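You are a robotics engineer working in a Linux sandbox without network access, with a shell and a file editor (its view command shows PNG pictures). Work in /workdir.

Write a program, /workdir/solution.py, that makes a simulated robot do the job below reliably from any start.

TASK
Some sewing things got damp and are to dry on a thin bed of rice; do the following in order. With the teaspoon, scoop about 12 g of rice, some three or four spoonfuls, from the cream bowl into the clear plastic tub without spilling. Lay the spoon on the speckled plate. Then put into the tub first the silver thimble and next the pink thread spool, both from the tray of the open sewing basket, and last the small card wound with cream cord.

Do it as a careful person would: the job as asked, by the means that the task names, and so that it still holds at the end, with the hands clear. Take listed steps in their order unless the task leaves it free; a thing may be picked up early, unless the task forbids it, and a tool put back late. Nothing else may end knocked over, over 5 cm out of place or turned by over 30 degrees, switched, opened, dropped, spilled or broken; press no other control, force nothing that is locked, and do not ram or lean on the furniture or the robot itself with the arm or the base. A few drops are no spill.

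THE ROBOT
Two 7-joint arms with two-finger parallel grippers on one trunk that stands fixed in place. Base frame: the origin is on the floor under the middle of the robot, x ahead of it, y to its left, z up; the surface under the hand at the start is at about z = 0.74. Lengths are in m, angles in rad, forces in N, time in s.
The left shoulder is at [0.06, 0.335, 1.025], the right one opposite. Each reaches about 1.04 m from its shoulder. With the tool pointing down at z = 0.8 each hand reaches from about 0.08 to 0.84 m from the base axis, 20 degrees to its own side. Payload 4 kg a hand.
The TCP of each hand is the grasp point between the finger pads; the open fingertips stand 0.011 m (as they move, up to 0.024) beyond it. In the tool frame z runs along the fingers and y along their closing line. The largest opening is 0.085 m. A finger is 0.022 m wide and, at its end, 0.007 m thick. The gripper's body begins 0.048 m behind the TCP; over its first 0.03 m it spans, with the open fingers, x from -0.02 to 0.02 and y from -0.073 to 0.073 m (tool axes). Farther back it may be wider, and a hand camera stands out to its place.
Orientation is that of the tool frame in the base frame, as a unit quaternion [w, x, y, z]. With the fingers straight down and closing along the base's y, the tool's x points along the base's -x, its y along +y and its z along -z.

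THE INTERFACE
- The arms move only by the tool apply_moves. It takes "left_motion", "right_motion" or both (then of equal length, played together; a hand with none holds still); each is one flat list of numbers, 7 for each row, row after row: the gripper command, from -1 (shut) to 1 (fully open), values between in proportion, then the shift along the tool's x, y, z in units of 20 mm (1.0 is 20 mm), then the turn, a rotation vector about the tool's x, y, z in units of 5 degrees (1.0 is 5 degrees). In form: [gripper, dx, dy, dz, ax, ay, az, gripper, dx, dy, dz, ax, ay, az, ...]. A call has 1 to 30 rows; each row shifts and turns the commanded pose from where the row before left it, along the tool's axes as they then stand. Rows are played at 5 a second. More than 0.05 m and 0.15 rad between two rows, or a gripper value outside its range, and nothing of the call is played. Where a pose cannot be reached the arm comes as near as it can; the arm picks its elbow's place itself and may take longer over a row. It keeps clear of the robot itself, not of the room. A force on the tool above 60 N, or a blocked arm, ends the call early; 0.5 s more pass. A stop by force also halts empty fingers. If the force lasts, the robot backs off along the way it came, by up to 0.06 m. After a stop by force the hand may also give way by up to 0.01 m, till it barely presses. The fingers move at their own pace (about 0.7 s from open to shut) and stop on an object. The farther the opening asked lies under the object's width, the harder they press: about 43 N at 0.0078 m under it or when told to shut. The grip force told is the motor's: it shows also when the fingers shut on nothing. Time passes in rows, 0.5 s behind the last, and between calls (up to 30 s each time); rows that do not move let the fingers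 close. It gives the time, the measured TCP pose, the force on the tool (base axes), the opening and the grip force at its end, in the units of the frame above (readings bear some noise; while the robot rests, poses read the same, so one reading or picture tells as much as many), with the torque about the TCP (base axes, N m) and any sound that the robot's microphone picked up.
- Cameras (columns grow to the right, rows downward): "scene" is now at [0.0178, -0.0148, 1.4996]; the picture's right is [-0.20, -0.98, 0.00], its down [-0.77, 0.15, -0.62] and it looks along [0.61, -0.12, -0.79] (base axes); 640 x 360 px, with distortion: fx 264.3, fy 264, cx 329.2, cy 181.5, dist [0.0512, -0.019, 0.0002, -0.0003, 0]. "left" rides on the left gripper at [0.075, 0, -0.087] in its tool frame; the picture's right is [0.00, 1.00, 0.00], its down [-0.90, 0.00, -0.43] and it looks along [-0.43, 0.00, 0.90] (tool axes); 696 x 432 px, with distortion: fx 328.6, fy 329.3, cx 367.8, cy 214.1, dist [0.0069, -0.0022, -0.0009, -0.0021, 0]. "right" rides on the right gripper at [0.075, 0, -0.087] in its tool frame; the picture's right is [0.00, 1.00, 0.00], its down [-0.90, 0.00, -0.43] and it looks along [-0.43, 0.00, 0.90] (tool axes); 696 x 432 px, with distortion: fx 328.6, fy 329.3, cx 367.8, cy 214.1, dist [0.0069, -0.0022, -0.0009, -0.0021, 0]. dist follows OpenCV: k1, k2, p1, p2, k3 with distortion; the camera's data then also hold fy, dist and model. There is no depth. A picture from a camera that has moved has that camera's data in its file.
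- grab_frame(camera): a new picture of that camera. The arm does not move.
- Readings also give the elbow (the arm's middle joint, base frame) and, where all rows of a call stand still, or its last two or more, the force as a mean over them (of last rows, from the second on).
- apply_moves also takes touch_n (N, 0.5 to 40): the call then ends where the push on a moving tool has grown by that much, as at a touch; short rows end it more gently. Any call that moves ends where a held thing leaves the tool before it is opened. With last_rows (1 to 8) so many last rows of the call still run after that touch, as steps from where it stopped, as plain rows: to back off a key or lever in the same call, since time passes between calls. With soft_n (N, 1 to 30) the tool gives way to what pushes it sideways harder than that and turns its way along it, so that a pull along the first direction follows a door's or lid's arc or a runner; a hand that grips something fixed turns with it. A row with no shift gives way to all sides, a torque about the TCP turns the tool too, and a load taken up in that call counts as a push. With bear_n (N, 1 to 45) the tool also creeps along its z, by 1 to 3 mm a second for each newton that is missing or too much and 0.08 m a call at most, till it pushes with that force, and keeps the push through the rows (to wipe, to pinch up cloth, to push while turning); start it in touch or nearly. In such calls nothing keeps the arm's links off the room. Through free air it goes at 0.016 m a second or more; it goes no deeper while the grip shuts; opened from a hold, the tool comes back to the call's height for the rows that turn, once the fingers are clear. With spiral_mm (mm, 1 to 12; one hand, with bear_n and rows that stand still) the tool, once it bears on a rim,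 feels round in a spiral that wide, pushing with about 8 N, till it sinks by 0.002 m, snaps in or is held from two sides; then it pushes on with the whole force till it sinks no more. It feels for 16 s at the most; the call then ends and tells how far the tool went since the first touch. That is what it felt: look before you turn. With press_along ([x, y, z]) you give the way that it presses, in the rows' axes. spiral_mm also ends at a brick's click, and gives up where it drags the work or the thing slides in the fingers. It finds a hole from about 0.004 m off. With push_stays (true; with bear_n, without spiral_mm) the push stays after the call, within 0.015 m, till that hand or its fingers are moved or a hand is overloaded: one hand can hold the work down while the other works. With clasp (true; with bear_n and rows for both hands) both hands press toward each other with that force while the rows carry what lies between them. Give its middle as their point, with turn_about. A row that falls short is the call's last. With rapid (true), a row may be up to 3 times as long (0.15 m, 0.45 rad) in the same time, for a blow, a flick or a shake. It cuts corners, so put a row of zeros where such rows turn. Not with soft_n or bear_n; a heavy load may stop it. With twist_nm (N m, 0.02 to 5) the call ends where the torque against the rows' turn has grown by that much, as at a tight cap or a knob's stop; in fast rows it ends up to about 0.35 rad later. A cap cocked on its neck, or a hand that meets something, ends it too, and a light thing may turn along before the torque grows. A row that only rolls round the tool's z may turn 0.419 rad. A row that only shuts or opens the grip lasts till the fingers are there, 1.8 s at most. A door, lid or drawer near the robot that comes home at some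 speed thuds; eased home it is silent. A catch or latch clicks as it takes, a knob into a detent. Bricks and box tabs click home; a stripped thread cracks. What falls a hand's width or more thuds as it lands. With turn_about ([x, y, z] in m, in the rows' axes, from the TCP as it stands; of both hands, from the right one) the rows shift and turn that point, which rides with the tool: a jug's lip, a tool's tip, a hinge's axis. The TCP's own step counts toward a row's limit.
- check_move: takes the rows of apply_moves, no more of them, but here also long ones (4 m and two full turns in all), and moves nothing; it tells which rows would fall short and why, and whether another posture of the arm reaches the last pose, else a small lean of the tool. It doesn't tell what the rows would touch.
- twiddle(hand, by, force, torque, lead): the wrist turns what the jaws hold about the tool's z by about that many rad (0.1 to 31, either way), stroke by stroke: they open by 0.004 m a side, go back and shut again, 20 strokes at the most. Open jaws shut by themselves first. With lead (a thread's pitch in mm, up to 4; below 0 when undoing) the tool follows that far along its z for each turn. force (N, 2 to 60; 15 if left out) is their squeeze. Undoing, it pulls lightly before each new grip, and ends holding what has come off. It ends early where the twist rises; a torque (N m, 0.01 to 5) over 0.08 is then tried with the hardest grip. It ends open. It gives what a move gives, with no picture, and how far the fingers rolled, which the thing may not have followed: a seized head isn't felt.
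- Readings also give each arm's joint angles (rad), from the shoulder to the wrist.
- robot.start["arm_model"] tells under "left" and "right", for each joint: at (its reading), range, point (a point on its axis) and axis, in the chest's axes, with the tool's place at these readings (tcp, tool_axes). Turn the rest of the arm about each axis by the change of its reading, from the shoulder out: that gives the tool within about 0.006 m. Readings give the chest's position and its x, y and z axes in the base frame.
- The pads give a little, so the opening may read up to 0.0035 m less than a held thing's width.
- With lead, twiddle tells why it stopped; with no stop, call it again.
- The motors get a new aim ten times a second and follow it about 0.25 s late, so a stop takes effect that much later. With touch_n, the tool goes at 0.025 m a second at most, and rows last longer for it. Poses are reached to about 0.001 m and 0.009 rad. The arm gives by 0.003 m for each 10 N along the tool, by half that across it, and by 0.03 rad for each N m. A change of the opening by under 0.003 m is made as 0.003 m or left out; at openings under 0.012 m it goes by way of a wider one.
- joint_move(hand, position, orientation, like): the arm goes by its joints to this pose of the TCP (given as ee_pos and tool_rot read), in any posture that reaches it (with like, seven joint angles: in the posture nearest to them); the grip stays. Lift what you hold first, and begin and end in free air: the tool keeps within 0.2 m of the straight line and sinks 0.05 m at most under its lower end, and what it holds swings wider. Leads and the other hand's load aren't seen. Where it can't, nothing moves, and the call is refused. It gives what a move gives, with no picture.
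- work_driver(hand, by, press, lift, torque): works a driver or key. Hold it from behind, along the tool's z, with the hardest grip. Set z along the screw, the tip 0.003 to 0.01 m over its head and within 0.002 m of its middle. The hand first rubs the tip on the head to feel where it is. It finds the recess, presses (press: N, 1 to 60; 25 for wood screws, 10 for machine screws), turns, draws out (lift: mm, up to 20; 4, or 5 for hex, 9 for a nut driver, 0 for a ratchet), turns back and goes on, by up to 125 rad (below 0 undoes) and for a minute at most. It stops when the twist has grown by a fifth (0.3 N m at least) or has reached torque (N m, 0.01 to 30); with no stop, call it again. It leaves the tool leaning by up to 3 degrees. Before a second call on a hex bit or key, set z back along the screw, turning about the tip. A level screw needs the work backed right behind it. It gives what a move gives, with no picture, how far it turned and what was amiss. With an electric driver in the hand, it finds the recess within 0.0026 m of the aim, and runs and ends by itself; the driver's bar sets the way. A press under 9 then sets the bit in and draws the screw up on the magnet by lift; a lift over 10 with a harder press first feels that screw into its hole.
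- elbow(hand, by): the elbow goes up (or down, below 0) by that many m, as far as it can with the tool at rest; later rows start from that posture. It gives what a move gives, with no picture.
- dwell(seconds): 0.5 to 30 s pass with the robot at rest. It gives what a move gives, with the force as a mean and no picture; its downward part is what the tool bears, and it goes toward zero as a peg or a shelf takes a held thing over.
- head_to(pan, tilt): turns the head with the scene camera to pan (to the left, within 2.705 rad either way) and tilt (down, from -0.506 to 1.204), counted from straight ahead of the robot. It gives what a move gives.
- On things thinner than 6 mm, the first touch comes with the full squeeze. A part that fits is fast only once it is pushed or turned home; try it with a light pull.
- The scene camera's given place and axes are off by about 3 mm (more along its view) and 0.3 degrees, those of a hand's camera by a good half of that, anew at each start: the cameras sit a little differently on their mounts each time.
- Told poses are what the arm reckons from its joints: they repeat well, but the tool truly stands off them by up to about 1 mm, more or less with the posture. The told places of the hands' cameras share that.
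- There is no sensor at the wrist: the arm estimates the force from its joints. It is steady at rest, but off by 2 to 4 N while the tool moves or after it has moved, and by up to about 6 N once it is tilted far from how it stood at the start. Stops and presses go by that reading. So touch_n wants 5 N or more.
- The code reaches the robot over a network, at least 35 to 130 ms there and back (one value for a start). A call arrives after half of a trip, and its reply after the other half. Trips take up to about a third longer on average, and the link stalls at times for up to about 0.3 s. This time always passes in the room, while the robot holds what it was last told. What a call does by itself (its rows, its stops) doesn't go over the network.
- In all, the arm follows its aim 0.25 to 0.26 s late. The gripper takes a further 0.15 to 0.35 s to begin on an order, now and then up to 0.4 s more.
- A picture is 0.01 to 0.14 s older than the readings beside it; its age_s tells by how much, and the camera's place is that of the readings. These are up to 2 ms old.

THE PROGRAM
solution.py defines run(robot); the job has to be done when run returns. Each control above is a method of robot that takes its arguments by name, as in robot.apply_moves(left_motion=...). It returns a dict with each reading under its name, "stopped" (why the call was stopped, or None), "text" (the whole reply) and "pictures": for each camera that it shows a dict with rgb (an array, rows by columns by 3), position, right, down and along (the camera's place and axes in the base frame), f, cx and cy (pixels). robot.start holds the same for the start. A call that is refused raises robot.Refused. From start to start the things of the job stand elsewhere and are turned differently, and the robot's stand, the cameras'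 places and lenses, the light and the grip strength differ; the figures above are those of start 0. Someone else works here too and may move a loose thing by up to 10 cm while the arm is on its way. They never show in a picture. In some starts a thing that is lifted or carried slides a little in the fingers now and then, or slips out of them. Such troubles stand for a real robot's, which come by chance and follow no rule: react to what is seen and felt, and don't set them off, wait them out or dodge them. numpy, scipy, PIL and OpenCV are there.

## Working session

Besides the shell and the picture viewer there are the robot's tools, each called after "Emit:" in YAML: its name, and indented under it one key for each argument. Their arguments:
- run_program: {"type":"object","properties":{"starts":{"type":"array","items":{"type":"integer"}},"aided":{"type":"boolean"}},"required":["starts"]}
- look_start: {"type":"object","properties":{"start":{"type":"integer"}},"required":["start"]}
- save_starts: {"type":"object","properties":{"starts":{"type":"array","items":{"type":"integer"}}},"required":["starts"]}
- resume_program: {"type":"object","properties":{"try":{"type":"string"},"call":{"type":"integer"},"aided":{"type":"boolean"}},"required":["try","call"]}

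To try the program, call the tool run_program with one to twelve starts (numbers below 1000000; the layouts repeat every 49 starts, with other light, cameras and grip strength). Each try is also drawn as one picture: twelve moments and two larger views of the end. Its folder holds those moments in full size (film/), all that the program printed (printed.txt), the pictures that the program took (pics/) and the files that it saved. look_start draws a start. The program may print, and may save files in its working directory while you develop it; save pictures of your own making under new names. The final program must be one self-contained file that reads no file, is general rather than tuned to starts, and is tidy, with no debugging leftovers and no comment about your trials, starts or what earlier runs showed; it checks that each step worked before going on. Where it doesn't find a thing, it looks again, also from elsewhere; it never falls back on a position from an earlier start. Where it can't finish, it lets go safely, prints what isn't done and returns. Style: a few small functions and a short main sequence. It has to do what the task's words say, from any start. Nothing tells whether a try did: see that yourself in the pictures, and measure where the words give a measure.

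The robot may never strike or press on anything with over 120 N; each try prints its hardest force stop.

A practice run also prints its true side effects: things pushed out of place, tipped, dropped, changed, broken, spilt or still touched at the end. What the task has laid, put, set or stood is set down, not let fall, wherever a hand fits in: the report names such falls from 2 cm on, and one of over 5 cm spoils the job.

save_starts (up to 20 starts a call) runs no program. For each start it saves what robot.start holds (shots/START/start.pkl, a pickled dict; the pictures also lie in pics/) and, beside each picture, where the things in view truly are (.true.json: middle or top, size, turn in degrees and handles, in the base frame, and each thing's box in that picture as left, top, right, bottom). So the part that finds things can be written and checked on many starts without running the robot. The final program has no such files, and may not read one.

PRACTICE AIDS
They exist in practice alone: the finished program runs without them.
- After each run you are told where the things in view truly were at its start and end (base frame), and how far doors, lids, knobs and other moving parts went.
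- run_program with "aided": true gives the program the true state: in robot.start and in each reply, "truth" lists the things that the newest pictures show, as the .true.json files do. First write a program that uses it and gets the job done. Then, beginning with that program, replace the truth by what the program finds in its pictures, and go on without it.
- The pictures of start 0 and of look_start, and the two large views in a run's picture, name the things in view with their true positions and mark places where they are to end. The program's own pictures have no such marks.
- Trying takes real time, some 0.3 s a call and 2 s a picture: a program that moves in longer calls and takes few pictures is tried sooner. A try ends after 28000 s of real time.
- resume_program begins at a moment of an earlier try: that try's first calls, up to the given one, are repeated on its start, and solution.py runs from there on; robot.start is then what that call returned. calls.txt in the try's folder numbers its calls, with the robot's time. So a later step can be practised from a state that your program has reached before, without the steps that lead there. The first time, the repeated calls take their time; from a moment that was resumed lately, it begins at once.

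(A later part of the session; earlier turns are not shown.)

View /workdir/view/s.png

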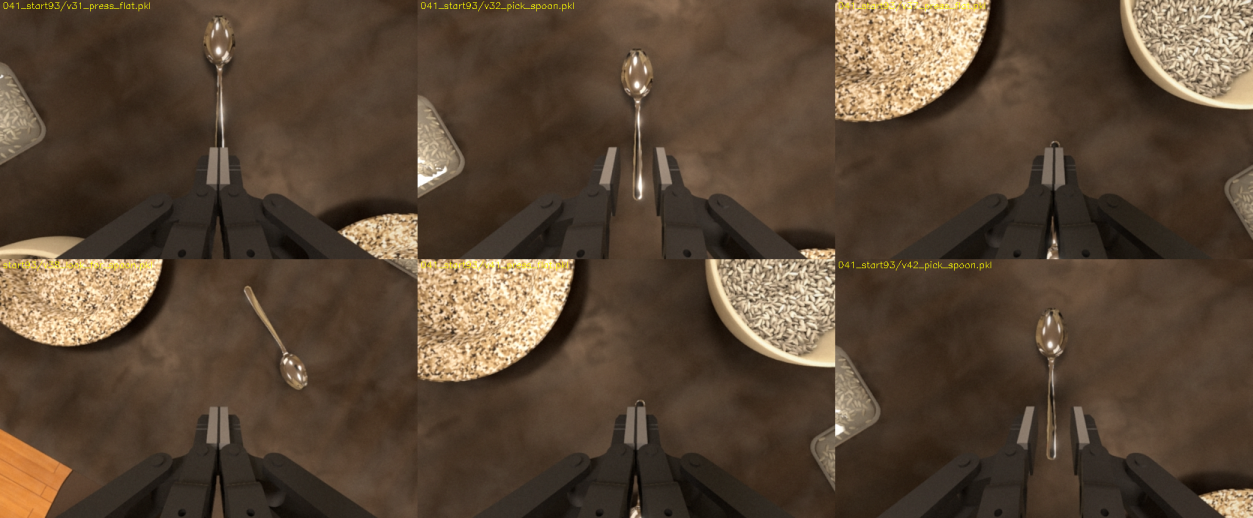

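```bash
cd /workdir && ls && wc -l dev/p*.py && cat tools/build.sh && cat dev/hook.py && ls runs | tail -20
```

```text
__pycache__
dev
dev_bak1
pics
runs
shots
solution.py
start0
tools
view
   83 dev/p1_geom.py
  141 dev/p2_vision.py
  114 dev/p3_shapes.py
  161 dev/p4_room.py
  134 dev/p5_arm.py
  407 dev/p6_steps.py
 1040 total
cd /workdir; cat dev/p[0-9]_*.py "$@" > solution.py; python -m py_compile solution.py && wc -l solution.py


# ======== practice hook
import pickle, traceback, time as _time
NAMES={'bowl':'cereal bowl','tub':'notions tub','plate':'plate','glass':'drinking glass','spoon':'teaspoon','card':'card of piping cord','spool':'thread spool','thimble':'thimble','tray':'notions tray'}
KNOWN={};COUNT=itertools.count();CLOCK=[0.0];LOG=open('log.txt','w')
def log(*a):
    print('%6.1f'%CLOCK[0],*a,file=LOG,flush=True)
def mm(v): return '('+' '.join('%.0f'%(1000*x) for x in v)+')'
OTHER=[]
def learn(truth):
    for t in truth or []:
        k=t['name']
        if k not in NAMES.values() and k not in('starch can','steam iron','elastic roll'): continue
        if k=='thread spool':
            if not OTHER or any(np.linalg.norm(np.array(t['centre'])-o)<0.015 for o in OTHER): continue
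        old=KNOWN.get(k);KNOWN[k]=t
        held=[NAMES[a.held] for a in ARMS if a.held]
        if old and k not in held and (np.linalg.norm(np.array(t['centre'])-old['centre'])>0.003 or abs(old.get('tilt',0)-t.get('tilt',0))>5):
            log('MOVED',k,mm(old['centre']),'->',mm(t['centre']),'yaw',t.get('yaw'),'tilt',t.get('tilt'))
        if k in('cereal bowl','notions tub','drinking glass') and not OTHER:
            off=np.array(t['centre'])-{'cereal bowl':(.59,-.2,0),'notions tub':(.77,-.18,0),'drinking glass':(.405,-.178,0)}[k];off[2]=0
            OTHER[:]=[off+(.65,.275,.825),off+(.605,.362,.825)]
ARMS=[];STACK=[]
_init=Arm.__init__
def __init__(s,*a): ARMS.append(s);_init(s,*a)
Arm.__init__=__init__
_note=Arm.note
def note(s,r):
    _note(s,r);CLOCK[0]=r['time']
    extra=[l[:90] for l in r['text'].split('\n') if l.startswith(('heard','stopped','the ')) ]
    log('  ',s.side[0],mm(s.pose[:3,3]),'yaw %.0f'%heading(s.pose),'gap',s.opening,'elb',mm(r[s.side+'_elbow']),'q',np.round(r[s.side+'_joint angles'],1).tolist(),extra or '')
Arm.note=note
import sys as _sys
def look(s):
    r=s.robot.grab_frame(camera=s.side);pic=r['pictures'][s.side];learn(r.get('truth'))
    tag='_'.join(STACK[-1]) if STACK else 'x';n=next(COUNT)
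    pickle.dump(dict(pic=pic,truth=r.get('truth'),known=dict(KNOWN),pose=s.pose,opening=s.opening,tag=tag,places=dict(s.room.places),held=s.held,grip=s.grip),open('v%02d_%s.pkl'%(n,tag),'wb'))
    t=KNOWN.get(NAMES.get(s.held))
    if t:
        S=s.pose@inverse(s.grip);want=apply(S,(0,0,{'spoon':.007,'thimble':.0105,'spool':.015,'card':.015}[s.held]))
        log('INHAND',n,s.held,'off',mm((t['centre']-want)@S[:3,:3]),'tilt',t.get('tilt'),'vs %.0f'%np.degrees(np.arccos(min(1,S[2,2]))))
    s.picture=prepared(pic,s.pose,s.opening);return s.picture
Arm.look=look
def err(room,name):
    t=KNOWN.get(NAMES[name])
    if not t or name not in room.places: return ''
    p=room.places[name];per=SHAPES[name]['period']
    if room.looks[name]!=name: return '%s %s y%.0f/%s tilt %s'%(room.looks[name],mm(apply(p,(0,0,.013))-t['centre']),heading(p),t['yaw'],t.get('tilt'))
    return mm(p[:2,3]-t['centre'][:2])+(' %.0f'%((heading(p)-t['yaw']+(90 if name in('tub','tray') else 0)+per/2)%per-per/2) if per else '')
_confirm,_find=Room.confirm,Room.find
def fit_of(s,name,pictures):
    sh=SHAPES[s.looks[name]];return refine(pictures,sh,s.places[name]@inverse(sh['seat']),.008,.4)[0]
def confirm(s,name,picture):
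    fit=fit_of(s,name,[picture]);ok=_confirm(s,name,picture);log('CONFIRM',name,ok,'%.2f'%fit,err(s,name));return ok
def find(s,name,pictures,*a):
    t=_time.process_time();ok=_find(s,name,pictures,*a);log('FIND',name,ok,'%.2f'%fit_of(s,name,pictures) if ok else a[2:],err(s,name),'cpu %.0f'%(_time.process_time()-t));return ok
Room.confirm,Room.find=confirm,find
_check=Arm.passes_check
def passes_check(s,p):
    ok=_check(s,p)
    if not ok: log('CHECKFAIL',mm(p[-1][:3,3]),'%.0f'%heading(p[-1]))
    return ok
Arm.passes_check=passes_check
def traced(name,quiet=False):
    f=globals()[name]
    def g(*a,**k):
        words=[x.replace(' ','') for x in a if isinstance(x,str)]
        if not quiet: log('>>',name,*words)
        STACK.append([name]+words)
        try: r=f(*a,**k)
        except Trouble as e:
            if name in('pick',): log('TROUBLE',name,e)
            raise
        finally: STACK.pop()
        if isinstance(r,(float,bool)): log('<<',name,round(r,4))
        if name=='bowl_shift': log('<< spoon_slide',mm(r),np.linalg.norm(r).round(4))
        if name=='rice_cover': log('<< rice mm2',r.sum(),'g %.1f'%(r.sum()*GRAMS_PER_MM2))
        return r
    globals()[name]=g
for _n in ('survey','look_for','pick','scoop','pour','lay_spoon','put_in_tub','put_on_table','turn_over','press_flat'): traced(_n)
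for _n in ('look_into_tub','check_laid','bowl_shift','rice_cover'): traced(_n,True)
def print(*a,file=None,**k):
    import builtins
    if file is None: log('PRINT',*a)
    else: builtins.print(*a,file=file,**k)
_run=run
def run(robot):
    learn(robot.start.get('truth'));learn(robot.start.get('truth'))
    try: _run(robot);log('END')
    except Exception as e:
        log('EXC',traceback.format_exc()[-500:])
        for a in ARMS:
            if a.command<0:
                try:
                    a.held=None;a.look();a.fingers(.085);a.follow(a.sweep(a.pose,overhead((*a.pose[:2,3],1.15),heading(a.pose))));a.look()
                except Exception as e: log('EXC2',e)
038_start73
038_start74
038_start75
039_start76
039_start77
039_start79
039_start80
040_start66
041_start81
041_start82
041_start83
041_start84
041_start85
041_start86
041_start87
041_start88
041_start89
041_start90
041_start92
041_start93
```

```bash
cd /workdir && cat dev/p6_steps.py
```

```text
# ---------------------------------------------------------------- looking for things

STATIONS = {"left": (360, [(0.42, 0.33), (0.5, 0.24), (0.62, 0.26), (0.76, 0.26)]),
            "right": (90, [(0.38, -0.02), (0.6, -0.02), (0.66, -0.14), (0.6, -0.28), (0.38, -0.22), (0.42, -0.5)])}
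RESTS = {"left": hand((0.6, 0.35, 1.09), 360, 15), "right": hand((0.55, -0.33, 1.02), 0, 15)}


def overhead(point, yaw):
    """The hand pose whose camera is at that point and looks straight down."""
    return pinned(hand((0, 0, 0), yaw, 25), LENS, point)


def yaws_near(yaw, step=15):
    return sorted(range(0, 360, step), key=lambda other: abs(wrap(other - yaw)))


def rest(arm):
    if gap_between(arm.pose, RESTS[arm.side]) > 0.01:
        arm.go(RESTS[arm.side])


def tour(arm, shift=(0, 0)):
    """Pairs of pictures of the arm's side of the table."""
    yaw, stations = STATIONS[arm.side]
    poses = [overhead((*np.add(station, shift), 1.2), yaw) @ frame((0, side, 0)) for station in stations for side in (-0.02, 0.02)]
    if not arm.room.overview:
        arm.unfold(poses[0])
    pictures = []
    for pose in poses:
        arm.go(pose)
        pictures.append(arm.look())
    rest(arm)
    return pictures


def survey(left, right):
    """Finds the things of the job and the clutter round them, from other places too if need be."""
    room = left.room
    for shift in ((0, 0), (-0.03, -0.04), (-0.06, 0.01)):
        basket, table = tour(left, shift), tour(right, shift)
        if not room.overview:
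            room.overview, room.clutter = (basket + table)[::2], clutter(basket + table)
        for name in ("bowl", "tub", "plate", "spoon", "card", "glass"):
            if name not in room.places:
                room.find(name, table[::2], (0.55, -0.2, TABLE), 0.42)
        if "tray" not in room.places and room.find("tray", basket[::2], (0.66, 0.3, TABLE + 0.07), 0.2):
            room.places["thimble"] = room.places["spool"] = room.places["tray"]
            room.lost = {"thimble", "spool"}
        if set(room.places) == set(BODIES):
            return
    raise Trouble("not found: " + ", ".join(sorted(set(BODIES) - set(room.places))))


def views(arm, point):
    """Pictures from three places round that point."""
    pictures = []
    for offset in ((-0.06, 0.065, 0), (-0.015, 0, 0), (-0.06, -0.065, 0)):
        with contextlib.suppress(NoRoom):
            options = [[overhead(apply(frame(point, yaw), offset), yaw)] for yaw in yaws_near(heading(arm.pose))]
            arm.begin(options, enough=0.025, least=0.02, pace=0.4 if arm.held else 1)
            pictures.append(arm.look())
    return pictures


def look_for(arm, name):
    """Searches the table and the vessels near the thing's last place, the likeliest first, and then farther afield."""
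    room = arm.room
    last = np.array([*room.places[name][:2, 3], TABLE])
    sites = [(0.03, None, last, 0.125)]
    for vessel, (floor, radius) in VESSELS.items():
        distance = np.linalg.norm(room.places[vessel][:2, 3] - last[:2]) - radius
        if name in FALLEN and distance < 0.15:
            sites.append((distance, vessel, room.places[vessel][:3, 3] + (0, 0, floor), radius))
    sites += [(1, None, np.clip(last + offset, room.extent[0], room.extent[1]), 0.2) for offset in [(0, 0, 0), *DETOURS[-8::2]]]
    for _, vessel, middle, reach in sorted(sites, key=lambda site: site[0]):
        if room.find(name, views(arm, middle + (0, 0, max(0.24, 1.6 * reach))), middle, reach, vessel):
            return
    room.doubts = []
    raise Trouble(f"the {name} is not to be seen")


def approach(arm, name, options, **how):
    """Begins the best option (hand poses in the thing's frame), sees from there where the thing is, returns the poses."""
    room, steady = arm.room, False
    if name in room.lost:
        look_for(arm, name)
    for _ in range(4):
        before = room.places[name]
        option = arm.begin([[before @ pose for pose in option] for option in options], **how)
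        if room.confirm(name, arm.look()) or steady:
            return [room.places[name] @ inverse(before) @ pose for pose in option]
        look_for(arm, name)
        steady = gap_between(before, room.places[name]) < 0.005
    raise Trouble(f"the {name} could not be made out from close by")


def check_laid(arm, name, look, vessel):
    """Makes sure that the thing is in the vessel, seen from here or from round about, or at least not beside it."""
    room, place = arm.room, arm.room.places[name][:3, 3]
    for get_pictures in (lambda: [arm.look()], lambda: views(arm, place + (0, 0, 0.22))):
        pictures = get_pictures()
        if sureness(look, *search(pictures, SHAPES[look], frame(place), 0.03, count=4)[0]) > 1:
            return
    room.looks[name] = name
    if room.find(name, pictures, (*place[:2], TABLE), 0.15):
        raise Trouble(f"the {name} is beside the {vessel}")
    print(f"The {name} was set down, but it cannot be made out in the {vessel}.")


# ---------------------------------------------------------------- picking up and setting down

WIDTHS = {"spoon": 0.008, "thimble": 0.018, "spool": 0.029, "card": 0.06}
BITES = {"thimble": 0.01, "spool": 0.02, "card": 0.013}     # height of the fingertips over the thing's foot
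NUDGES = np.array([(0, 0, 0), (0, -4, 0), (-5, 0, 0), (5, 0, 0), (0, 4, 0), (-10, 0, 0), (10, 0, 0)]) / 1000


def grasp(name, yaw, lean, along=0.0, roll=0.0):
    """A hand pose in the thing's frame. The card is held behind its middle, so that the fingers pass the spool in the tub."""
    height = BITES.get(name, 0.011 * abs(np.sin(np.radians(lean))) + 0.0007)
    tips = (along - 0.008 * (name == "card"), 0, height)
    return frame(yaw=yaw) @ pinned(frame(roll=roll) @ hand((0, 0, 0), 0, lean), (0, 0, tip_depth(WIDTHS[name])), tips)


def pick(arm, name, grasps, **how):
    arm.fingers(WIDTHS[name] + 0.014)
    options = [[raised(pose, 0.05), raised(pose, 0.02), pose] for pose in grasps]
    try:
        above, near, goal = approach(arm, name, options, ignored=name, **how)
    except NoRoom:
        arm.room.doubt(name)
        raise
    arm.follow([near])
    arm.feel(goal if name in BITES else raised(goal, -0.003))
    if gap_between(arm.pose, goal) < 0.005:
        arm.fingers(0)
    if abs(arm.opening - WIDTHS[name]) > 0.004:
        arm.fingers(WIDTHS[name] + 0.014)
        arm.follow([above])
        arm.room.doubt(name)
        raise Trouble(f"the {name} was missed")
    arm.held, arm.grip = name, inverse(arm.room.places[name]) @ arm.pose
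    if name in BITES:
        arm.grip = frame(yaw=-heading(arm.grip)) @ arm.grip
    arm.follow([raised(goal, 0.05)], step=0.015)


def landing(arm, place, height=0.06):
    return [raised(place @ arm.grip, rise) for rise in (height, 0.025, 0)]


def set_down(arm, poses, press=0.004):
    """Lowers the held thing until it touches, lets go and draws back; after too early a touch it tries a little to the side."""
    above, near, goal = poses
    for tries, nudge in enumerate(NUDGES):
        arm.follow([frame(nudge) @ near], step=0.015)
        arm.feel(frame(nudge) @ raised(goal, -press))
        if arm.pose[2, 3] < goal[2, 3] + 0.006 + 0.002 * tries:
            break
    else:
        arm.follow([above], step=0.015)
        raise Trouble(f"something is in the way of the {arm.held}")
    goal = frame(nudge) @ goal
    arm.room.places[arm.held] = goal @ inverse(arm.grip)
    if arm.room.looks[arm.held] != arm.held:
        arm.room.lost.add(arm.held)
    arm.fingers(arm.opening + 0.007)
    arm.follow([raised(goal, 0.03)], step=0.01)
    arm.follow([frame(nudge) @ above])


def put_on_table(arm, near, yaws, next_grasp=None):
    """Sets the held thing down on a free spot, where it can be taken with next_grasp if that is given."""
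    places = (place for place in arm.room.free_places(arm.held, near, yaws)
              if next_grasp is None or any(arm.ranked([[place @ next_grasp]], None, 0.02, 0.02)))
    set_down(arm, arm.begin((landing(arm, place, 0.04) for place in places), enough=0.025))


def put_aside(right, next_grasp):
    put_on_table(right, RESTS["right"][:3, 3], (-30, -60, 0, 30, 60), next_grasp)


def hand_over(giver, taker, grip):
    """In the air, the taker takes the giver's thing with that grip."""
    name, goal, back = giver.held, giver.pose @ inverse(giver.grip) @ grip, frame((0, 0, -0.05))
    taker.fingers(WIDTHS[name] + 0.014)
    taker.go(goal @ back)
    taker.follow([goal], step=0.01)
    taker.fingers(0)
    taken = abs(taker.opening - WIDTHS[name]) < 0.004
    if taken:
        taker.held, taker.grip = name, grip
    empty = giver if taken else taker
    empty.fingers(WIDTHS[name] + 0.014)
    empty.follow([empty.pose @ back], step=0.01)
    if not taken:
        giver.room.looks[name] = None
        raise Trouble(f"the {name} did not change hands")


# ---------------------------------------------------------------- the rice

# The spoon's tip through the bowl: ahead of the bowl's middle, over the table, and how steeply it points down.
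STROKE = [(0.03, 0.1, 0), (-0.03, 0.09, 58), (-0.03, 0.04, 60), (-0.025, 0.025, 58), (-0.015, 0.015, 52), (0, 0.014, 44),
          (0.02, 0.015, 38), (0.035, 0.019, 31.5), (0.045, 0.026, 26.5), (0.053, 0.036, 21), (0.056, 0.05, 14.5),
          (0.052, 0.07, 5), (0.04, 0.085, 0)]
GRAMS_PER_MM2 = 0.00315
FROM_BEHIND = grasp("spoon", 0, 25, -0.02)


def spoon_at(arm, tip, turn):
    return pinned(turn, TIP, tip) @ arm.grip


def press_flat(arm):
    """A spoon that lies canted would roll in the grip; a touch on the end of its handle settles it."""
    arm.fingers(0)
    options = [[raised(grasp("spoon", yaw, 25, along), rise) for rise in (0.05, 0.02, -0.003)] for yaw, along in ((0, -0.05), (180, 0.06))]
    with contextlib.suppress(NoRoom):
        above, near, goal = approach(arm, "spoon", options, ignored="spoon")
        arm.follow([near])
        arm.feel(goal)
        arm.follow([near, above], step=0.01)


def pick_spoon(arm):
    """Picks the spoon up from behind, or else any way that there is room for; if it lay in rice, that is tipped back."""
    if "spoon" in arm.room.lost:
        look_for(arm, "spoon")
        if arm.room.looks["spoon"] == "spoon":
            press_flat(arm)
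    others = [grasp("spoon", yaw, lean, along * (1 if yaw == 0 else -1))
              for along in (-0.015, 0.005, -0.035, -0.052) for lean in (10, 25, 0, -15, 35) for yaw in (0, 180)]
    pick(arm, "spoon", [FROM_BEHIND, *others], enough=0.009)
    for vessel in ("bowl", "tub"):
        if arm.room.looks["spoon"] in FALLEN["spoon", vessel]:
            pour(arm, vessel, (0, 0))


def turn_over(left, right):
    """The left hand takes the upturned spoon by its end and rolls it over, and the right hand takes it back."""
    if right.held:
        right.go(frame((0.42, -0.1, 1.05), -90) @ right.grip)
        hand_over(right, left, UPTURNED @ pinned(frame(roll=180) @ hand((0, 0, 0), 0, 90), (0, 0, tip_depth(0.008)), (-0.052, 0, 0.0012)))
        left.grip, left.room.looks["spoon"] = inverse(UPTURNED) @ left.grip, None
        left.follow([left.pose @ frame(yaw=-angle * np.sign(left.joints[6])) for angle in (90, 180)])
    hand_over(left, right, raised(FROM_BEHIND, -0.006))
    left.unfold(RESTS["left"])


def take_spoon(left, right):
    """Gets hold of the spoon from behind and right side up; if it does not lie right for that, it is first laid in the open."""
    for _ in range(9):
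        from_behind = right.held and gap_between(right.grip, FROM_BEHIND) < 0.005 and np.linalg.norm(turn_between(right.grip, FROM_BEHIND)) < 0.05
        if from_behind and right.room.looks["spoon"] == "spoon":
            return
        if left.held or from_behind and right.room.looks["spoon"] == "upturned spoon":
            turn_over(left, right)
        elif right.held:
            put_aside(right, FROM_BEHIND)
        else:
            rest(left)
            pick_spoon(right)
    raise Trouble("the spoon could not be taken properly")


def scoop(arm, heading_wanted, dip):
    """Fills the spoon; tilting it to the sides and forward by dip then leaves the loose grains in the bowl."""
    options = [[frame(yaw=yaw) @ spoon_at(arm, (x, 0, z), frame(pitch=pitch)) for x, z, pitch in STROKE]
               for yaw in yaws_near(heading_wanted)]
    poses = approach(arm, "bowl", options, ignored="bowl")
    arm.follow(poses[1:3], step=0.02)
    level = poses[-1] @ inverse(arm.grip)
    shake = [level @ frame(pitch=pitch, roll=roll) @ arm.grip for pitch, roll in ((0, 10), (0, -10), (-5, 0), (dip, 0), (0, 0))]
    arm.follow(poses[3:] + shake, step=0.006, turn=0.05)


def tipping(arm, place, yaw, aside):
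    """Hand poses that tip the spoon out over that place, over its tip or somewhat aside of it."""
    tilts = ((0, 0.09), (10, 0.07), (25, 0.052), (45, 0.038), (68 + abs(aside) / 4, 0.033))
    return [spoon_at(arm, np.add(place, (0, 0, z)), frame(yaw=yaw + aside, pitch=tilt) @ frame(yaw=-aside)) for tilt, z in tilts]


def pour(arm, vessel, place):
    yaws = yaws_near(heading(inverse(arm.room.places[vessel]) @ arm.pose))
    options = [tipping(arm, (*place, 0.03 * (vessel == "bowl")), yaw, aside) for yaw in yaws for aside in (0, -25, 25, -45, 45)]
    poses = approach(arm, vessel, options, enough=0.007, pace=0.4)
    arm.follow(poses[1:], step=0.008, turn=0.07)
    arm.room.spoonfuls += vessel == "tub"
    arm.follow(poses[-2::-1])


def look_into_tub(arm):
    """A picture of the tub's floor, taken with the hand rolled so that the spoon does not hide it."""
    options = [[pinned(frame(yaw=yaw, roll=roll) @ hand((0, 0, 0), 0, 25), LENS, (0, 0, 0.24))]
               for yaw in yaws_near(heading(arm.pose)) for roll in (25, -25)]
    approach(arm, "tub", options)
    return arm.picture


def fill_tub(left, arm):
    """Spoons rice onto the barest part of the tub's floor until there is enough."""
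    room, along, grams = arm.room, -0.025, 0
    while room.spoonfuls < 9:
        if room.spoonfuls:
            picture = look_into_tub(arm)
            cover = rice_cover(picture, room.places["tub"])
            grams, along = cover.sum() * GRAMS_PER_MM2, (np.convolve(cover.sum(0), np.hanning(55), "valid").argmin() - 25) / 1000
            if room.spoonfuls >= 3 and grams > 10.8:
                return
            if arm.held and np.linalg.norm(bowl_shift([picture], arm.pose @ inverse(arm.grip))) > 0.012:
                room.looks["spoon"] = None
        take_spoon(left, arm)
        scoop(arm, (75 if along > 0 else -50) + heading(room.places["tub"]), 11 if grams < 8.6 else 22)
        pour(arm, "tub", (0.004, along))
    raise Trouble("there is too little rice in the tub")


def lay_spoon(left, arm):
    take_spoon(left, arm)
    options = [landing(arm, frame((0, 0, 0.008), yaw), 0.11) for yaw in yaws_near(heading(arm.pose), 30)]
    set_down(arm, approach(arm, "plate", options, enough=0.01))
    check_laid(arm, "spoon", "laid spoon", "plate")


# ---------------------------------------------------------------- the sewing things

SLOTS = {"thimble": (-0.018, 0.036), "spool": (0.02, 0.036), "card": (0.0, -0.016)}
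TUB_VIEWS = [(-0.1, 0.1, 0.1), (-0.08, 0, 0.12)]    # where the held thing does not hide the tub


def take(arm, name, yaw_wanted, attitudes, **how):
    """Picks the thing up with the first of the attitudes (roll, lean) that has room, meeting its sides squarely."""
    if name in arm.room.lost:
        look_for(arm, name)
    step = {"card": 180, "lying thimble": 90, "lying spool": 90}.get(arm.room.looks[name], 15)
    yaws = yaws_near(yaw_wanted - heading(arm.room.places[name]), step)
    pick(arm, name, [grasp(name, yaw, lean, roll=roll) for roll, lean in attitudes for yaw in yaws], **how)


def bring_over(left, name):
    """The right hand does not reach the tray, nor the left one the tub: the thing changes hands on the table."""
    if not left.held:
        take(left, name, 60, itertools.product((0, 10, -10, 20, -20), repeat=2), enough=0.006, least=0.001)
    put_on_table(left, np.array([0.46, 0.08]), yaws_near(heading(left.pose), 30))


def lower_into_tub(arm):
    poses = landing(arm, frame((*SLOTS[arm.held], 0.009)), 0.07)
    try:
        _, *poses = approach(arm, "tub", [[frame(view) @ arm.grip, *poses] for view in TUB_VIEWS], ignored="tub", least=0)
    except NoRoom:
        put_aside(arm, grasp(arm.held, 0, 25))
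        raise
    arm.follow(poses[:1])
    set_down(arm, poses, press=0)


def put_in_tub(left, right, name):
    room = right.room
    if left.held or room.places[name][1, 3] > 0.16:
        rest(right)
        bring_over(left, name)
    rest(left)
    try:
        if not right.held:
            take(right, name, 0, [(0, lean) for lean in (25, 12, 0, -12)], enough=0.009)
    except Trouble:
        fell_in = (np.abs(inverse(room.places["tub"]) @ room.places[name])[:2, 3] < (0.036, 0.056)).all()
        if right.held or not fell_in:
            raise
    else:
        lower_into_tub(right)
    check_laid(right, name, room.looks[name] or name, "tub")


# ---------------------------------------------------------------- the job

def attempt(robot, step, *arguments):
    """Whether the step worked, at the sixth try at the latest."""
    for _ in range(6):
        try:
            step(*arguments)
            return True
        except (Trouble, robot.Refused) as trouble:
            print(f"Trouble: {trouble}.")
    return False


def clear_hand(arm):
    if arm.held:
        put_on_table(arm, arm.pose[:3, 3], yaws_near(heading(arm.pose), 30))
    rest(arm)


def run(robot):
    room = Room()
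    left, right = Arm(robot, "left", room), Arm(robot, "right", room)
    steps = [("finding the things", survey, left, right), ("rice into the tub", fill_tub, left, right),
             ("spoon onto the plate", lay_spoon, left, right), *((f"{name} into the tub", put_in_tub, left, right, name) for name in SLOTS)]
    while steps and attempt(robot, *steps[0][1:]):
        steps.pop(0)
    for arm in (left, right):
        attempt(robot, clear_hand, arm)
    if steps:
        print("Not done: " + ", ".join(step[0] for step in steps) + ".")
```

```bash
cd /workdir && cat dev/p1_geom.py dev/p2_vision.py dev/p3_shapes.py
```

```text
import contextlib
import itertools

import cv2
import numpy as np
from scipy.spatial import KDTree
from scipy.spatial.transform import Rotation

TABLE = 0.74
SHOULDERS = {"left": (0.06, 0.335, 1.025), "right": (0.06, -0.335, 1.025)}
POSTURES = {"left": [-0.5, -0.3, -0.3, 2.0, -0.2, 1.0, 0.3], "right": [-0.2, 0.1, -0.8, 1.7, -0.3, 1.1, 1.2]}
LEAST_YAW = {"left": 150.0, "right": -115.0}    # where the last joint's range begins
ARM_SPAN = 0.722                                # shoulder to wrist, elbow still a little bent
HAND_LENGTH = 0.31                              # wrist to TCP
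LENS = np.array([0.075, 0.0, -0.087])           # hand camera in the tool frame
DETOURS = [(size * np.cos(a), size * np.sin(a), 0) for size in (0.07, 0.14, 0.22) for a in np.arange(8) * np.pi / 4]


class Trouble(Exception):
    """A step did not work out."""


class NoRoom(Trouble):
    """None of the ways to do a step is clear and in reach."""


# ---------------------------------------------------------------- poses (4 x 4, angles in degrees)

def frame(point=(0, 0, 0), yaw=0.0, pitch=0.0, roll=0.0):
    pose = np.eye(4)
    pose[:3, :3] = Rotation.from_euler("ZYX", [yaw, pitch, roll], degrees=True).as_matrix()
    pose[:3, 3] = point
    return pose


def hand(point, yaw, lean=0.0):
    """Fingers down, camera side towards yaw, fingers leaning to that side by lean."""
    return frame(point, yaw, -lean, 180.0)


def apply(pose, points):
    return np.asarray(points, float) @ pose[:3, :3].T + pose[:3, 3]


def inverse(pose):
    return np.linalg.inv(pose)


def raised(pose, height):
    return frame((0, 0, height)) @ pose


def pinned(pose, own_point, place):
    """The pose shifted so that its own_point lies at place."""
    return frame(np.asarray(place) - apply(pose, own_point)) @ pose


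def heading(pose):
    return np.degrees(np.arctan2(pose[1, 0], pose[0, 0]))


def wrap(angle, least=-180.0):
    return (angle - least) % 360.0 + least


def turn_between(a, b):
    return Rotation.from_matrix(a[:3, :3].T @ b[:3, :3]).as_rotvec()


def gap_between(a, b):
    return np.linalg.norm(a[:3, 3] - b[:3, 3])


def blend(a, b, part):
    pose = np.eye(4)
    pose[:3, :3] = a[:3, :3] @ Rotation.from_rotvec(part * turn_between(a, b)).as_matrix()
    pose[:3, 3] = a[:3, 3] + part * (b[:3, 3] - a[:3, 3])
    return pose


def tip_depth(opening):
    """How far the fingertips stand beyond the TCP."""
    return np.sqrt(0.0575 ** 2 - (opening / 2 - 0.0055) ** 2) - 0.0335


# ---------------------------------------------------------------- pictures

def project(picture, points):
    rays = (points - picture["position"]) @ np.array([picture[k] for k in ("right", "down", "along")]).T
    x, y = np.moveaxis(rays[..., :2] / np.maximum(rays[..., 2:], 1e-3), -1, 0).clip(-1.6, 1.6)
    k1, k2, p1, p2, _ = picture["dist"]
    r = x * x + y * y
    gain = 1 + r * (k1 + r * k2)
    u = picture["cx"] + picture["f"] * (x * gain + 2 * p1 * x * y + p2 * (r + 2 * x * x))
    v = picture["cy"] + picture["fy"] * (y * gain + 2 * p2 * x * y + p1 * (r + 2 * y * y))
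    return np.stack([u, v], -1).astype(np.float32)


def prepared(picture, pose, opening):
    """The picture with its log brightness and a mask that leaves out the fingers."""
    picture = {key: np.array(value) for key, value in picture.items()}
    rgb = picture["rgb"].astype(np.float32)
    free = np.ones(rgb.shape[:2], np.float32)
    inner, tip = opening / 2 - 0.002, tip_depth(opening)
    pad = [(x, y, z) for x in (-0.012, 0.013) for y in (inner, inner + 0.013) for z in (tip + 0.002, tip - 0.04)]
    links = [(x, y, z) for x in (-0.02, 0.021) for y, z in
             ((inner, tip - 0.04), (inner + 0.032, tip - 0.046), (0.073, -0.075), (0.0, -0.075))]
    for part, side in itertools.product((pad, links), (1, -1)):
        corners = project(picture, apply(pose, np.array(part) * (1, side, 1)))
        cv2.fillConvexPoly(free, cv2.convexHull(corners.astype(np.int32)), 0)
    return dict(picture, rgb=rgb, free=free, light=np.log(rgb @ np.float32([0.2, 0.3, 0.5]) + 15))


def lattice(origin, count, cell, height=0.0):
    """A square of points in the plane of origin, x along the rows and y along the columns."""
    x, y = np.mgrid[-count:count + 1, -count:count + 1] * cell
    return apply(origin, np.stack([x, y, np.full_like(x, height)], -1))


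def sample(picture, layer, points):
    return cv2.remap(picture[layer], project(picture, points), None, cv2.INTER_LINEAR)


def edge_field(pictures, points, faint):
    """Layers over all pictures: rise of light (2), edge of either sign (2), edge strength, seen at all."""
    total = np.zeros((6, *points.shape[:2]), np.float32)
    for picture in pictures:
        free = cv2.erode(sample(picture, "free", points), np.ones((5, 5)))
        gx, gy = np.gradient(cv2.GaussianBlur(sample(picture, "light", points), (0, 0), 0.8))
        gx, gy = (gx, gy) / np.sqrt(gx * gx + gy * gy + faint * faint)
        total += free * np.array([gx, gy, gx * gx - gy * gy, 2 * gx * gy, gx * gx + gy * gy, free])
    return total / np.maximum(total[5], 1)


def turned_marks(marks, yaw, cell):
    """The cells that the marks fall on at that yaw, and what they ask of the edge field's layers."""
    normal, (light, edge, calm) = marks[:, 3] + np.radians(yaw), marks[:, 4:].T
    wanted = [light * np.cos(normal), light * np.sin(normal), edge * np.cos(2 * normal), edge * np.sin(2 * normal), -calm]
    return np.round(apply(frame(yaw=yaw), marks[:, :3])[:, :2] / cell).astype(int), np.array(wanted)


def score_maps(pictures, shape, guess, steps, yaws, cell, layer):
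    """For each yaw, the fit at each cell within steps of guess; heights are taken in steps of layer."""
    size = int(np.linalg.norm(shape["marks"][:, :2], axis=1).max() / cell) + 2
    levels = np.round(shape["marks"][:, 2] / layer)
    scores = np.zeros((len(yaws), 2 * steps + 1, 2 * steps + 1), np.float32)
    for marks in (shape["marks"][levels == level] for level in set(levels)):
        field = edge_field(pictures, lattice(guess, steps + size, cell, marks[:, 2].mean()), shape["faint"])
        for score, yaw in zip(scores, yaws):
            cells, wanted = turned_marks(marks, yaw, cell)
            for k in np.flatnonzero(wanted.any(1)):
                stencil = np.zeros((2 * size + 1, 2 * size + 1), np.float32)
                np.add.at(stencil, tuple(cells.T + size), wanted[k])
                score += cv2.matchTemplate(field[k], stencil, cv2.TM_CCORR)
    return scores


def peaks(pictures, shape, guess, reach, yaws, cell, layer, count):
    """The poses in the plane of guess at which the shape fits best."""
    steps = int(reach / cell)
    scores = score_maps(pictures, shape, guess, steps, yaws, cell, layer)
    for _ in range(count):
        turn, row, column = np.unravel_index(scores.argmax(), scores.shape)
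        yield guess @ frame(((row - steps) * cell, (column - steps) * cell, 0), yaws[turn])
        scores[np.abs(wrap(yaws - yaws[turn])) < 50, max(row - 7, 0):row + 8, max(column - 7, 0):column + 8] = -np.inf


def quality(pictures, shape, pose, in_view):
    """How well the worse half of the shape's outline is borne out; 0 if too little of it is in view."""
    marks, cell = shape["marks"], shape["cell"]
    cells, wanted = turned_marks(marks, 0, cell)
    size, levels = np.abs(cells).max() + 3, np.round(marks[:, 2] / 0.003) * 0.003
    values = np.zeros((6, len(marks)))
    for z in set(levels):
        field = edge_field(pictures, lattice(pose, size, cell, z), shape["faint"])
        values[:, levels == z] = field[(slice(None), *(cells[levels == z].T + size))]
    weights = np.abs(marks[:, 4:6]).sum(1)
    fits, outline = (values[:5] * wanted).sum(0), (weights > 0) & (values[5] > 0.5)
    if outline.sum() < in_view * (weights > 0).sum():
        return 0.0
    parts = np.sort([part.mean() for part in np.array_split(fits[outline] / weights[outline], 12)])
    return float(parts[:6].mean() + fits[weights == 0].sum() / weights.sum())


def refine(pictures, shape, guess, reach=0.005, in_view=0.8):
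    """(quality, pose) of the shape close to guess."""
    yaws = np.linspace(-6, 6, 9) if shape["period"] else np.zeros(1)
    pose = next(peaks(pictures, shape, guess, reach, yaws, shape["cell"], 0.006, 1))
    return quality(pictures, shape, pose, in_view), pose


def search(pictures, shape, guess, reach, count=10):
    """Likely (quality, pose) of the shape within reach of guess, the best first."""
    rough = peaks(pictures, shape, guess, reach, np.arange(0, shape["period"] or 1, 6.0), 2 * shape["cell"], 0.014, count)
    return sorted((refine(pictures, shape, pose) for pose in rough), key=lambda found: -found[0])


def colour(picture, points):
    """Log red, green and blue at those of the points that are in view."""
    return np.log(sample(picture, "rgb", points[None])[sample(picture, "free", points[None]) > 0.99] + 5)


def relief(first, second, cell=0.0014):
    """Points on the edges of whatever stands on the table, from two pictures taken side by side."""
    base = second["position"] - first["position"]
    points = lattice(frame((*first["position"][:2], TABLE), np.degrees(np.arctan2(base[1], base[0])) - 90), 340, cell)
    views = [(np.log(sample(p, "rgb", points) / 15 + 1) * 85).astype(np.uint8) for p in (first, second)]
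    free = [cv2.erode(sample(p, "free", points), np.ones((9, 9))) > 0.99 for p in (first, second)]
    shift = cv2.StereoSGBM_create(-20, 80, 7, 1200, 7200, 1, 31, 20, 200, 1, cv2.STEREO_SGBM_MODE_HH).compute(*views) / 16
    rows, columns = np.indices(shift.shape)
    edges = cv2.blur(np.abs(cv2.Sobel(cv2.GaussianBlur(views[0], (0, 0), 1), cv2.CV_32F, 1, 0)), (5, 5)).max(2)
    sure = (shift > 1) & (edges > 12) & free[0] & free[1][rows, (columns - shift.clip(0)).astype(int)]
    part = shift[sure] * cell / (shift[sure] * cell + np.linalg.norm(base))
    return points[sure] + part[:, None] * (first["position"] - points[sure])


def clutter(pictures):
    """Columns of points that fill what the pairs of pictures show standing on the table."""
    points = np.concatenate([relief(*pair) for pair in zip(pictures[::2], pictures[1::2])])
    _, cube, counts = np.unique(np.round(points / 0.01), axis=0, return_inverse=True, return_counts=True)
    tops = np.transpose([np.bincount(cube, column) / counts for column in points.T])[counts >= 15]
    tops = tops[tops[:, 2] > TABLE + 0.015]
    tops = tops[KDTree(tops).query_ball_point(tops, 0.03, return_length=True) >= 8]
    return np.array([(x, y, z) for x, y, top in tops for z in np.arange(top, TABLE, -0.02)]).reshape(-1, 3)


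# ---------------------------------------------------------------- what the things look like

def ring(radius, z, half=(0.0, 0.0)):
    """A circle, or with half a rectangle with corners of that radius, counter-clockwise."""
    a = np.radians(np.arange(2.5, 365, 5))
    unit = np.c_[np.cos(a), np.sin(a)]
    return np.c_[radius * unit + np.sign(unit) * half, np.full(len(a), z)]


def marks(line, light=0.0, edge=0.0, calm=0.0, shift=0.0):
    """Marks along a line (shifted to its right), weighted for: lighter on its left, any edge, no edge."""
    line = np.asarray(line, float)
    run = np.r_[0, np.cumsum(np.linalg.norm(np.diff(line, axis=0), axis=1))]
    points = np.transpose([np.interp(np.arange(0.0005, run[-1], 0.001), run, column) for column in line.T])
    dx, dy, _ = np.gradient(points, axis=0).T
    normal = np.arctan2(dx, -dy)
    points[:, :2] -= shift * np.c_[np.cos(normal), np.sin(normal)]
    return np.c_[points, normal, np.full((len(points), 3), (light, edge, calm))]


def stripe(line, width, light=0.0, edge=0.0):
    return np.r_[marks(line, light, edge, shift=width / 2), marks(line, -light, edge, shift=-width / 2)]


def shape(cell, faint, least, period, *parts, seat=frame()):
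    """Grid size, edge strength that counts as faint, least quality, yaw after which it looks the same, frame for grasping."""
    return dict(cell=cell, faint=faint, least=least, period=period, marks=np.concatenate(parts), seat=seat)


def flat_spoon(outline, least):
    return shape(0.001, 0.05, least, 360, marks(outline[:9], edge=0.6), marks(outline[8:-8], edge=1.3), marks(outline[-9:], edge=0.6),
                 marks(outline, calm=0.5, shift=0.008), marks([(-0.082, -0.005, 0.005), (-0.082, 0.005, 0.005)], calm=6))


def leaning_spoon(pitch, sunk, least):
    attitude = pinned(frame(pitch=pitch), TIP if pitch > 0 else SPOON_SIDE[0], (0, 0, -sunk))
    return shape(0.001, 0.05, least, 360, marks(apply(attitude, SPOON_OUTLINE), edge=1), seat=attitude @ frame((0, 0, -0.006)))


def flange(y):
    """The upper rim of a lying spool's white end."""
    return stripe([(0.0145 * np.cos(a), y, 0.0145 * (1 + np.sin(a))) for a in np.radians(np.arange(25, 160, 10))], 0.0026, light=1)


def wall(foot, rim, height, half=(0.0, 0.0)):
    """Points on a round or rounded wall whose radius goes from foot to rim."""
    rings = np.linspace((foot, 0.0), (rim, height), int(height / 0.015) + 2)
    return np.concatenate([marks(ring(radius, z, half))[::6, :3] for radius, z in rings])


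def sheet(corner, *sides):
    a, b = [np.linspace((0, 0, 0), side, int(np.linalg.norm(side) / 0.01) + 2) for side in sides]
    return (corner + a[:, None] + b).reshape(-1, 3)


# The spoon's right edge from the handle's end to the tip, as it lies on a table.
SPOON_SIDE = np.array([(-70, 0, 1.5), (-69, -3, 1.5), (-65, -4.4, 1), (-56, -4.4, 1), (-40, -3.8, 3), (-20, -3.1, 7),
                       (0, -2.4, 10), (18, -2.2, 12), (25, -3.5, 11), (29, -8.5, 11), (34, -12, 11), (40, -14, 11),
                       (46, -14.4, 11), (53, -13.2, 11), (60, -10.6, 11), (66, -6.8, 11), (69, -3.5, 11),
                       (70, 0, 11)]) / 1000
SPOON_OUTLINE = np.r_[SPOON_SIDE, SPOON_SIDE[-2::-1] * (1, -1, 1)]
TIP = SPOON_SIDE[-1]
UPTURNED = frame((0, 0, 0.0135), 0, 3, 180)
THIMBLE_SIDE = ring(0.004, 0.008, (0.0068, 0.0038))
LOWER = frame((0, 0, -0.005))
IN_BOWL = {f"spoon at {pitch} in the bowl": leaning_spoon(pitch, sunk, 0.15) for pitch, sunk in ((-22, 0), (20, 0), (27, 0), (38, 0.012))}
IN_TUB = {f"spoon at {pitch} in the tub": leaning_spoon(pitch, 0, 0.25) for pitch in (20, 27)}

SHAPES = {
    "bowl": shape(0.0015, 0.06, 0.45, 0, marks(ring(0.075, 0.067), light=1)),
    "plate": shape(0.002, 0.06, 0.4, 0, marks(ring(0.108, 0.025), light=1)),
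    "tub": shape(0.0012, 0.05, 0.3, 180, marks(ring(0.011, 0.05, (0.034, 0.054)), light=1)),
    "glass": shape(0.0012, 0.02, 0.11, 0, marks(ring(0.0432, 0.148), light=0.5, edge=0.5), marks(ring(0.028, 0.008), edge=0.7)),
    "tray": shape(0.001, 0.04, 0.28, 360, marks(ring(0.002, 0.026, (0.131, 0.088)), light=0.5),
                  stripe(ring(0.005, 0.026, (0.117, 0.0755)), 0.0033, edge=0.5),
                  stripe([(0, -0.08, 0.026), (0, 0.08, 0.026)], 0.0037, edge=1),
                  stripe([(-0.12, 0, 0.026), (0, 0, 0.026)], 0.0037, edge=1),
                  *[marks([(0.01, y, 0.026), (0.11, y, 0.026)], calm=2.5) for y in (-0.002, 0.002)]),
    "spoon": flat_spoon(SPOON_OUTLINE, 0.23),
    "upturned spoon": flat_spoon(apply(UPTURNED, SPOON_OUTLINE[::-1]), 0.255),
    "laid spoon": shape(0.0015, 0.15, 0.16, 360, marks(SPOON_OUTLINE, light=-1), marks(SPOON_OUTLINE[8:-8], light=-1)),
    "card": shape(0.001, 0.06, 0.2, 180, marks(ring(0.012, 0.016, (0.023, 0.0178)), light=1),
                  *[stripe([(x, -0.02, 0.028), (x, 0.02, 0.028)], 0.0035, -0.3) for x in np.arange(-2.5, 3) * 0.0086]),
    "spool": shape(0.0006, 0.03, 0.5, 0, marks(ring(0.0145, 0.03), light=1), marks(ring(0.0035, 0.03), light=-3)),
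    "thimble": shape(0.0008, 0.02, 0.21, 0, marks(ring(0.0062, 0.021), edge=1), marks(ring(0.0094, 0.0), edge=0.5)[::3],
                     marks(ring(0.0025, 0.021), calm=0.5)),
    "upturned thimble": shape(0.0008, 0.02, 0.25, 0, marks(ring(0.009, 0.021), edge=1), marks(ring(0.0035, 0.021), calm=0.5)),
    "lying thimble": shape(0.0008, 0.04, 0.3, 180, marks(THIMBLE_SIDE, light=1), marks(THIMBLE_SIDE, calm=0.5, shift=0.007), seat=LOWER),
    "lying spool": shape(0.0006, 0.02, 0.22, 180, flange(0.0137), flange(-0.0137),
                         *[marks([(x, -0.012, 0.0145), (x, 0.012, 0.0145)], edge=0.7) for x in (-0.0142, 0.0142)], seat=LOWER),
    **IN_BOWL, **IN_TUB,
}

# How a thing can look once it has fallen, in general and in certain vessels.
FALLEN = {"spoon": ["spoon", "upturned spoon"], "thimble": ["thimble", "lying thimble", "upturned thimble"],
          "spool": ["spool", "lying spool"], "card": ["card"],
          ("spoon", "plate"): ["laid spoon"], ("spoon", "bowl"): IN_BOWL, ("spoon", "tub"): IN_TUB}

VESSELS = {"tray": (0.0, 0.125), "bowl": (0.03, 0.055), "tub": (0.006, 0.055), "plate": (0.011, 0.06)}   # floor: height, radius
BODIES = {
    "bowl": wall(0.06, 0.076, 0.068),
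    "plate": wall(0.08, 0.108, 0.026),
    "tub": wall(0.005, 0.011, 0.05, (0.034, 0.054)),
    "glass": wall(0.032, 0.043, 0.148),
    "tray": np.r_[wall(0.003, 0.003, 0.026, (0.117, 0.0755)), wall(0.002, 0.002, 0.088, (0.133, 0.092)) - (0, 0, 0.07),
                  sheet((0, -0.08, 0), (0, 0.16, 0), (0, 0, 0.026)), sheet((-0.12, 0, 0), (0.12, 0, 0), (0, 0, 0.026)),
                  sheet((-0.135, 0.095, 0.019), (0.27, 0, 0), (0, 0.058, 0.179))],
    "spoon": marks(SPOON_OUTLINE)[::10, :3],
    "card": wall(0.005, 0.005, 0.028, (0.03, 0.025)),
    "spool": wall(0.0145, 0.0145, 0.03),
    "thimble": wall(0.0095, 0.0065, 0.021),
}
```

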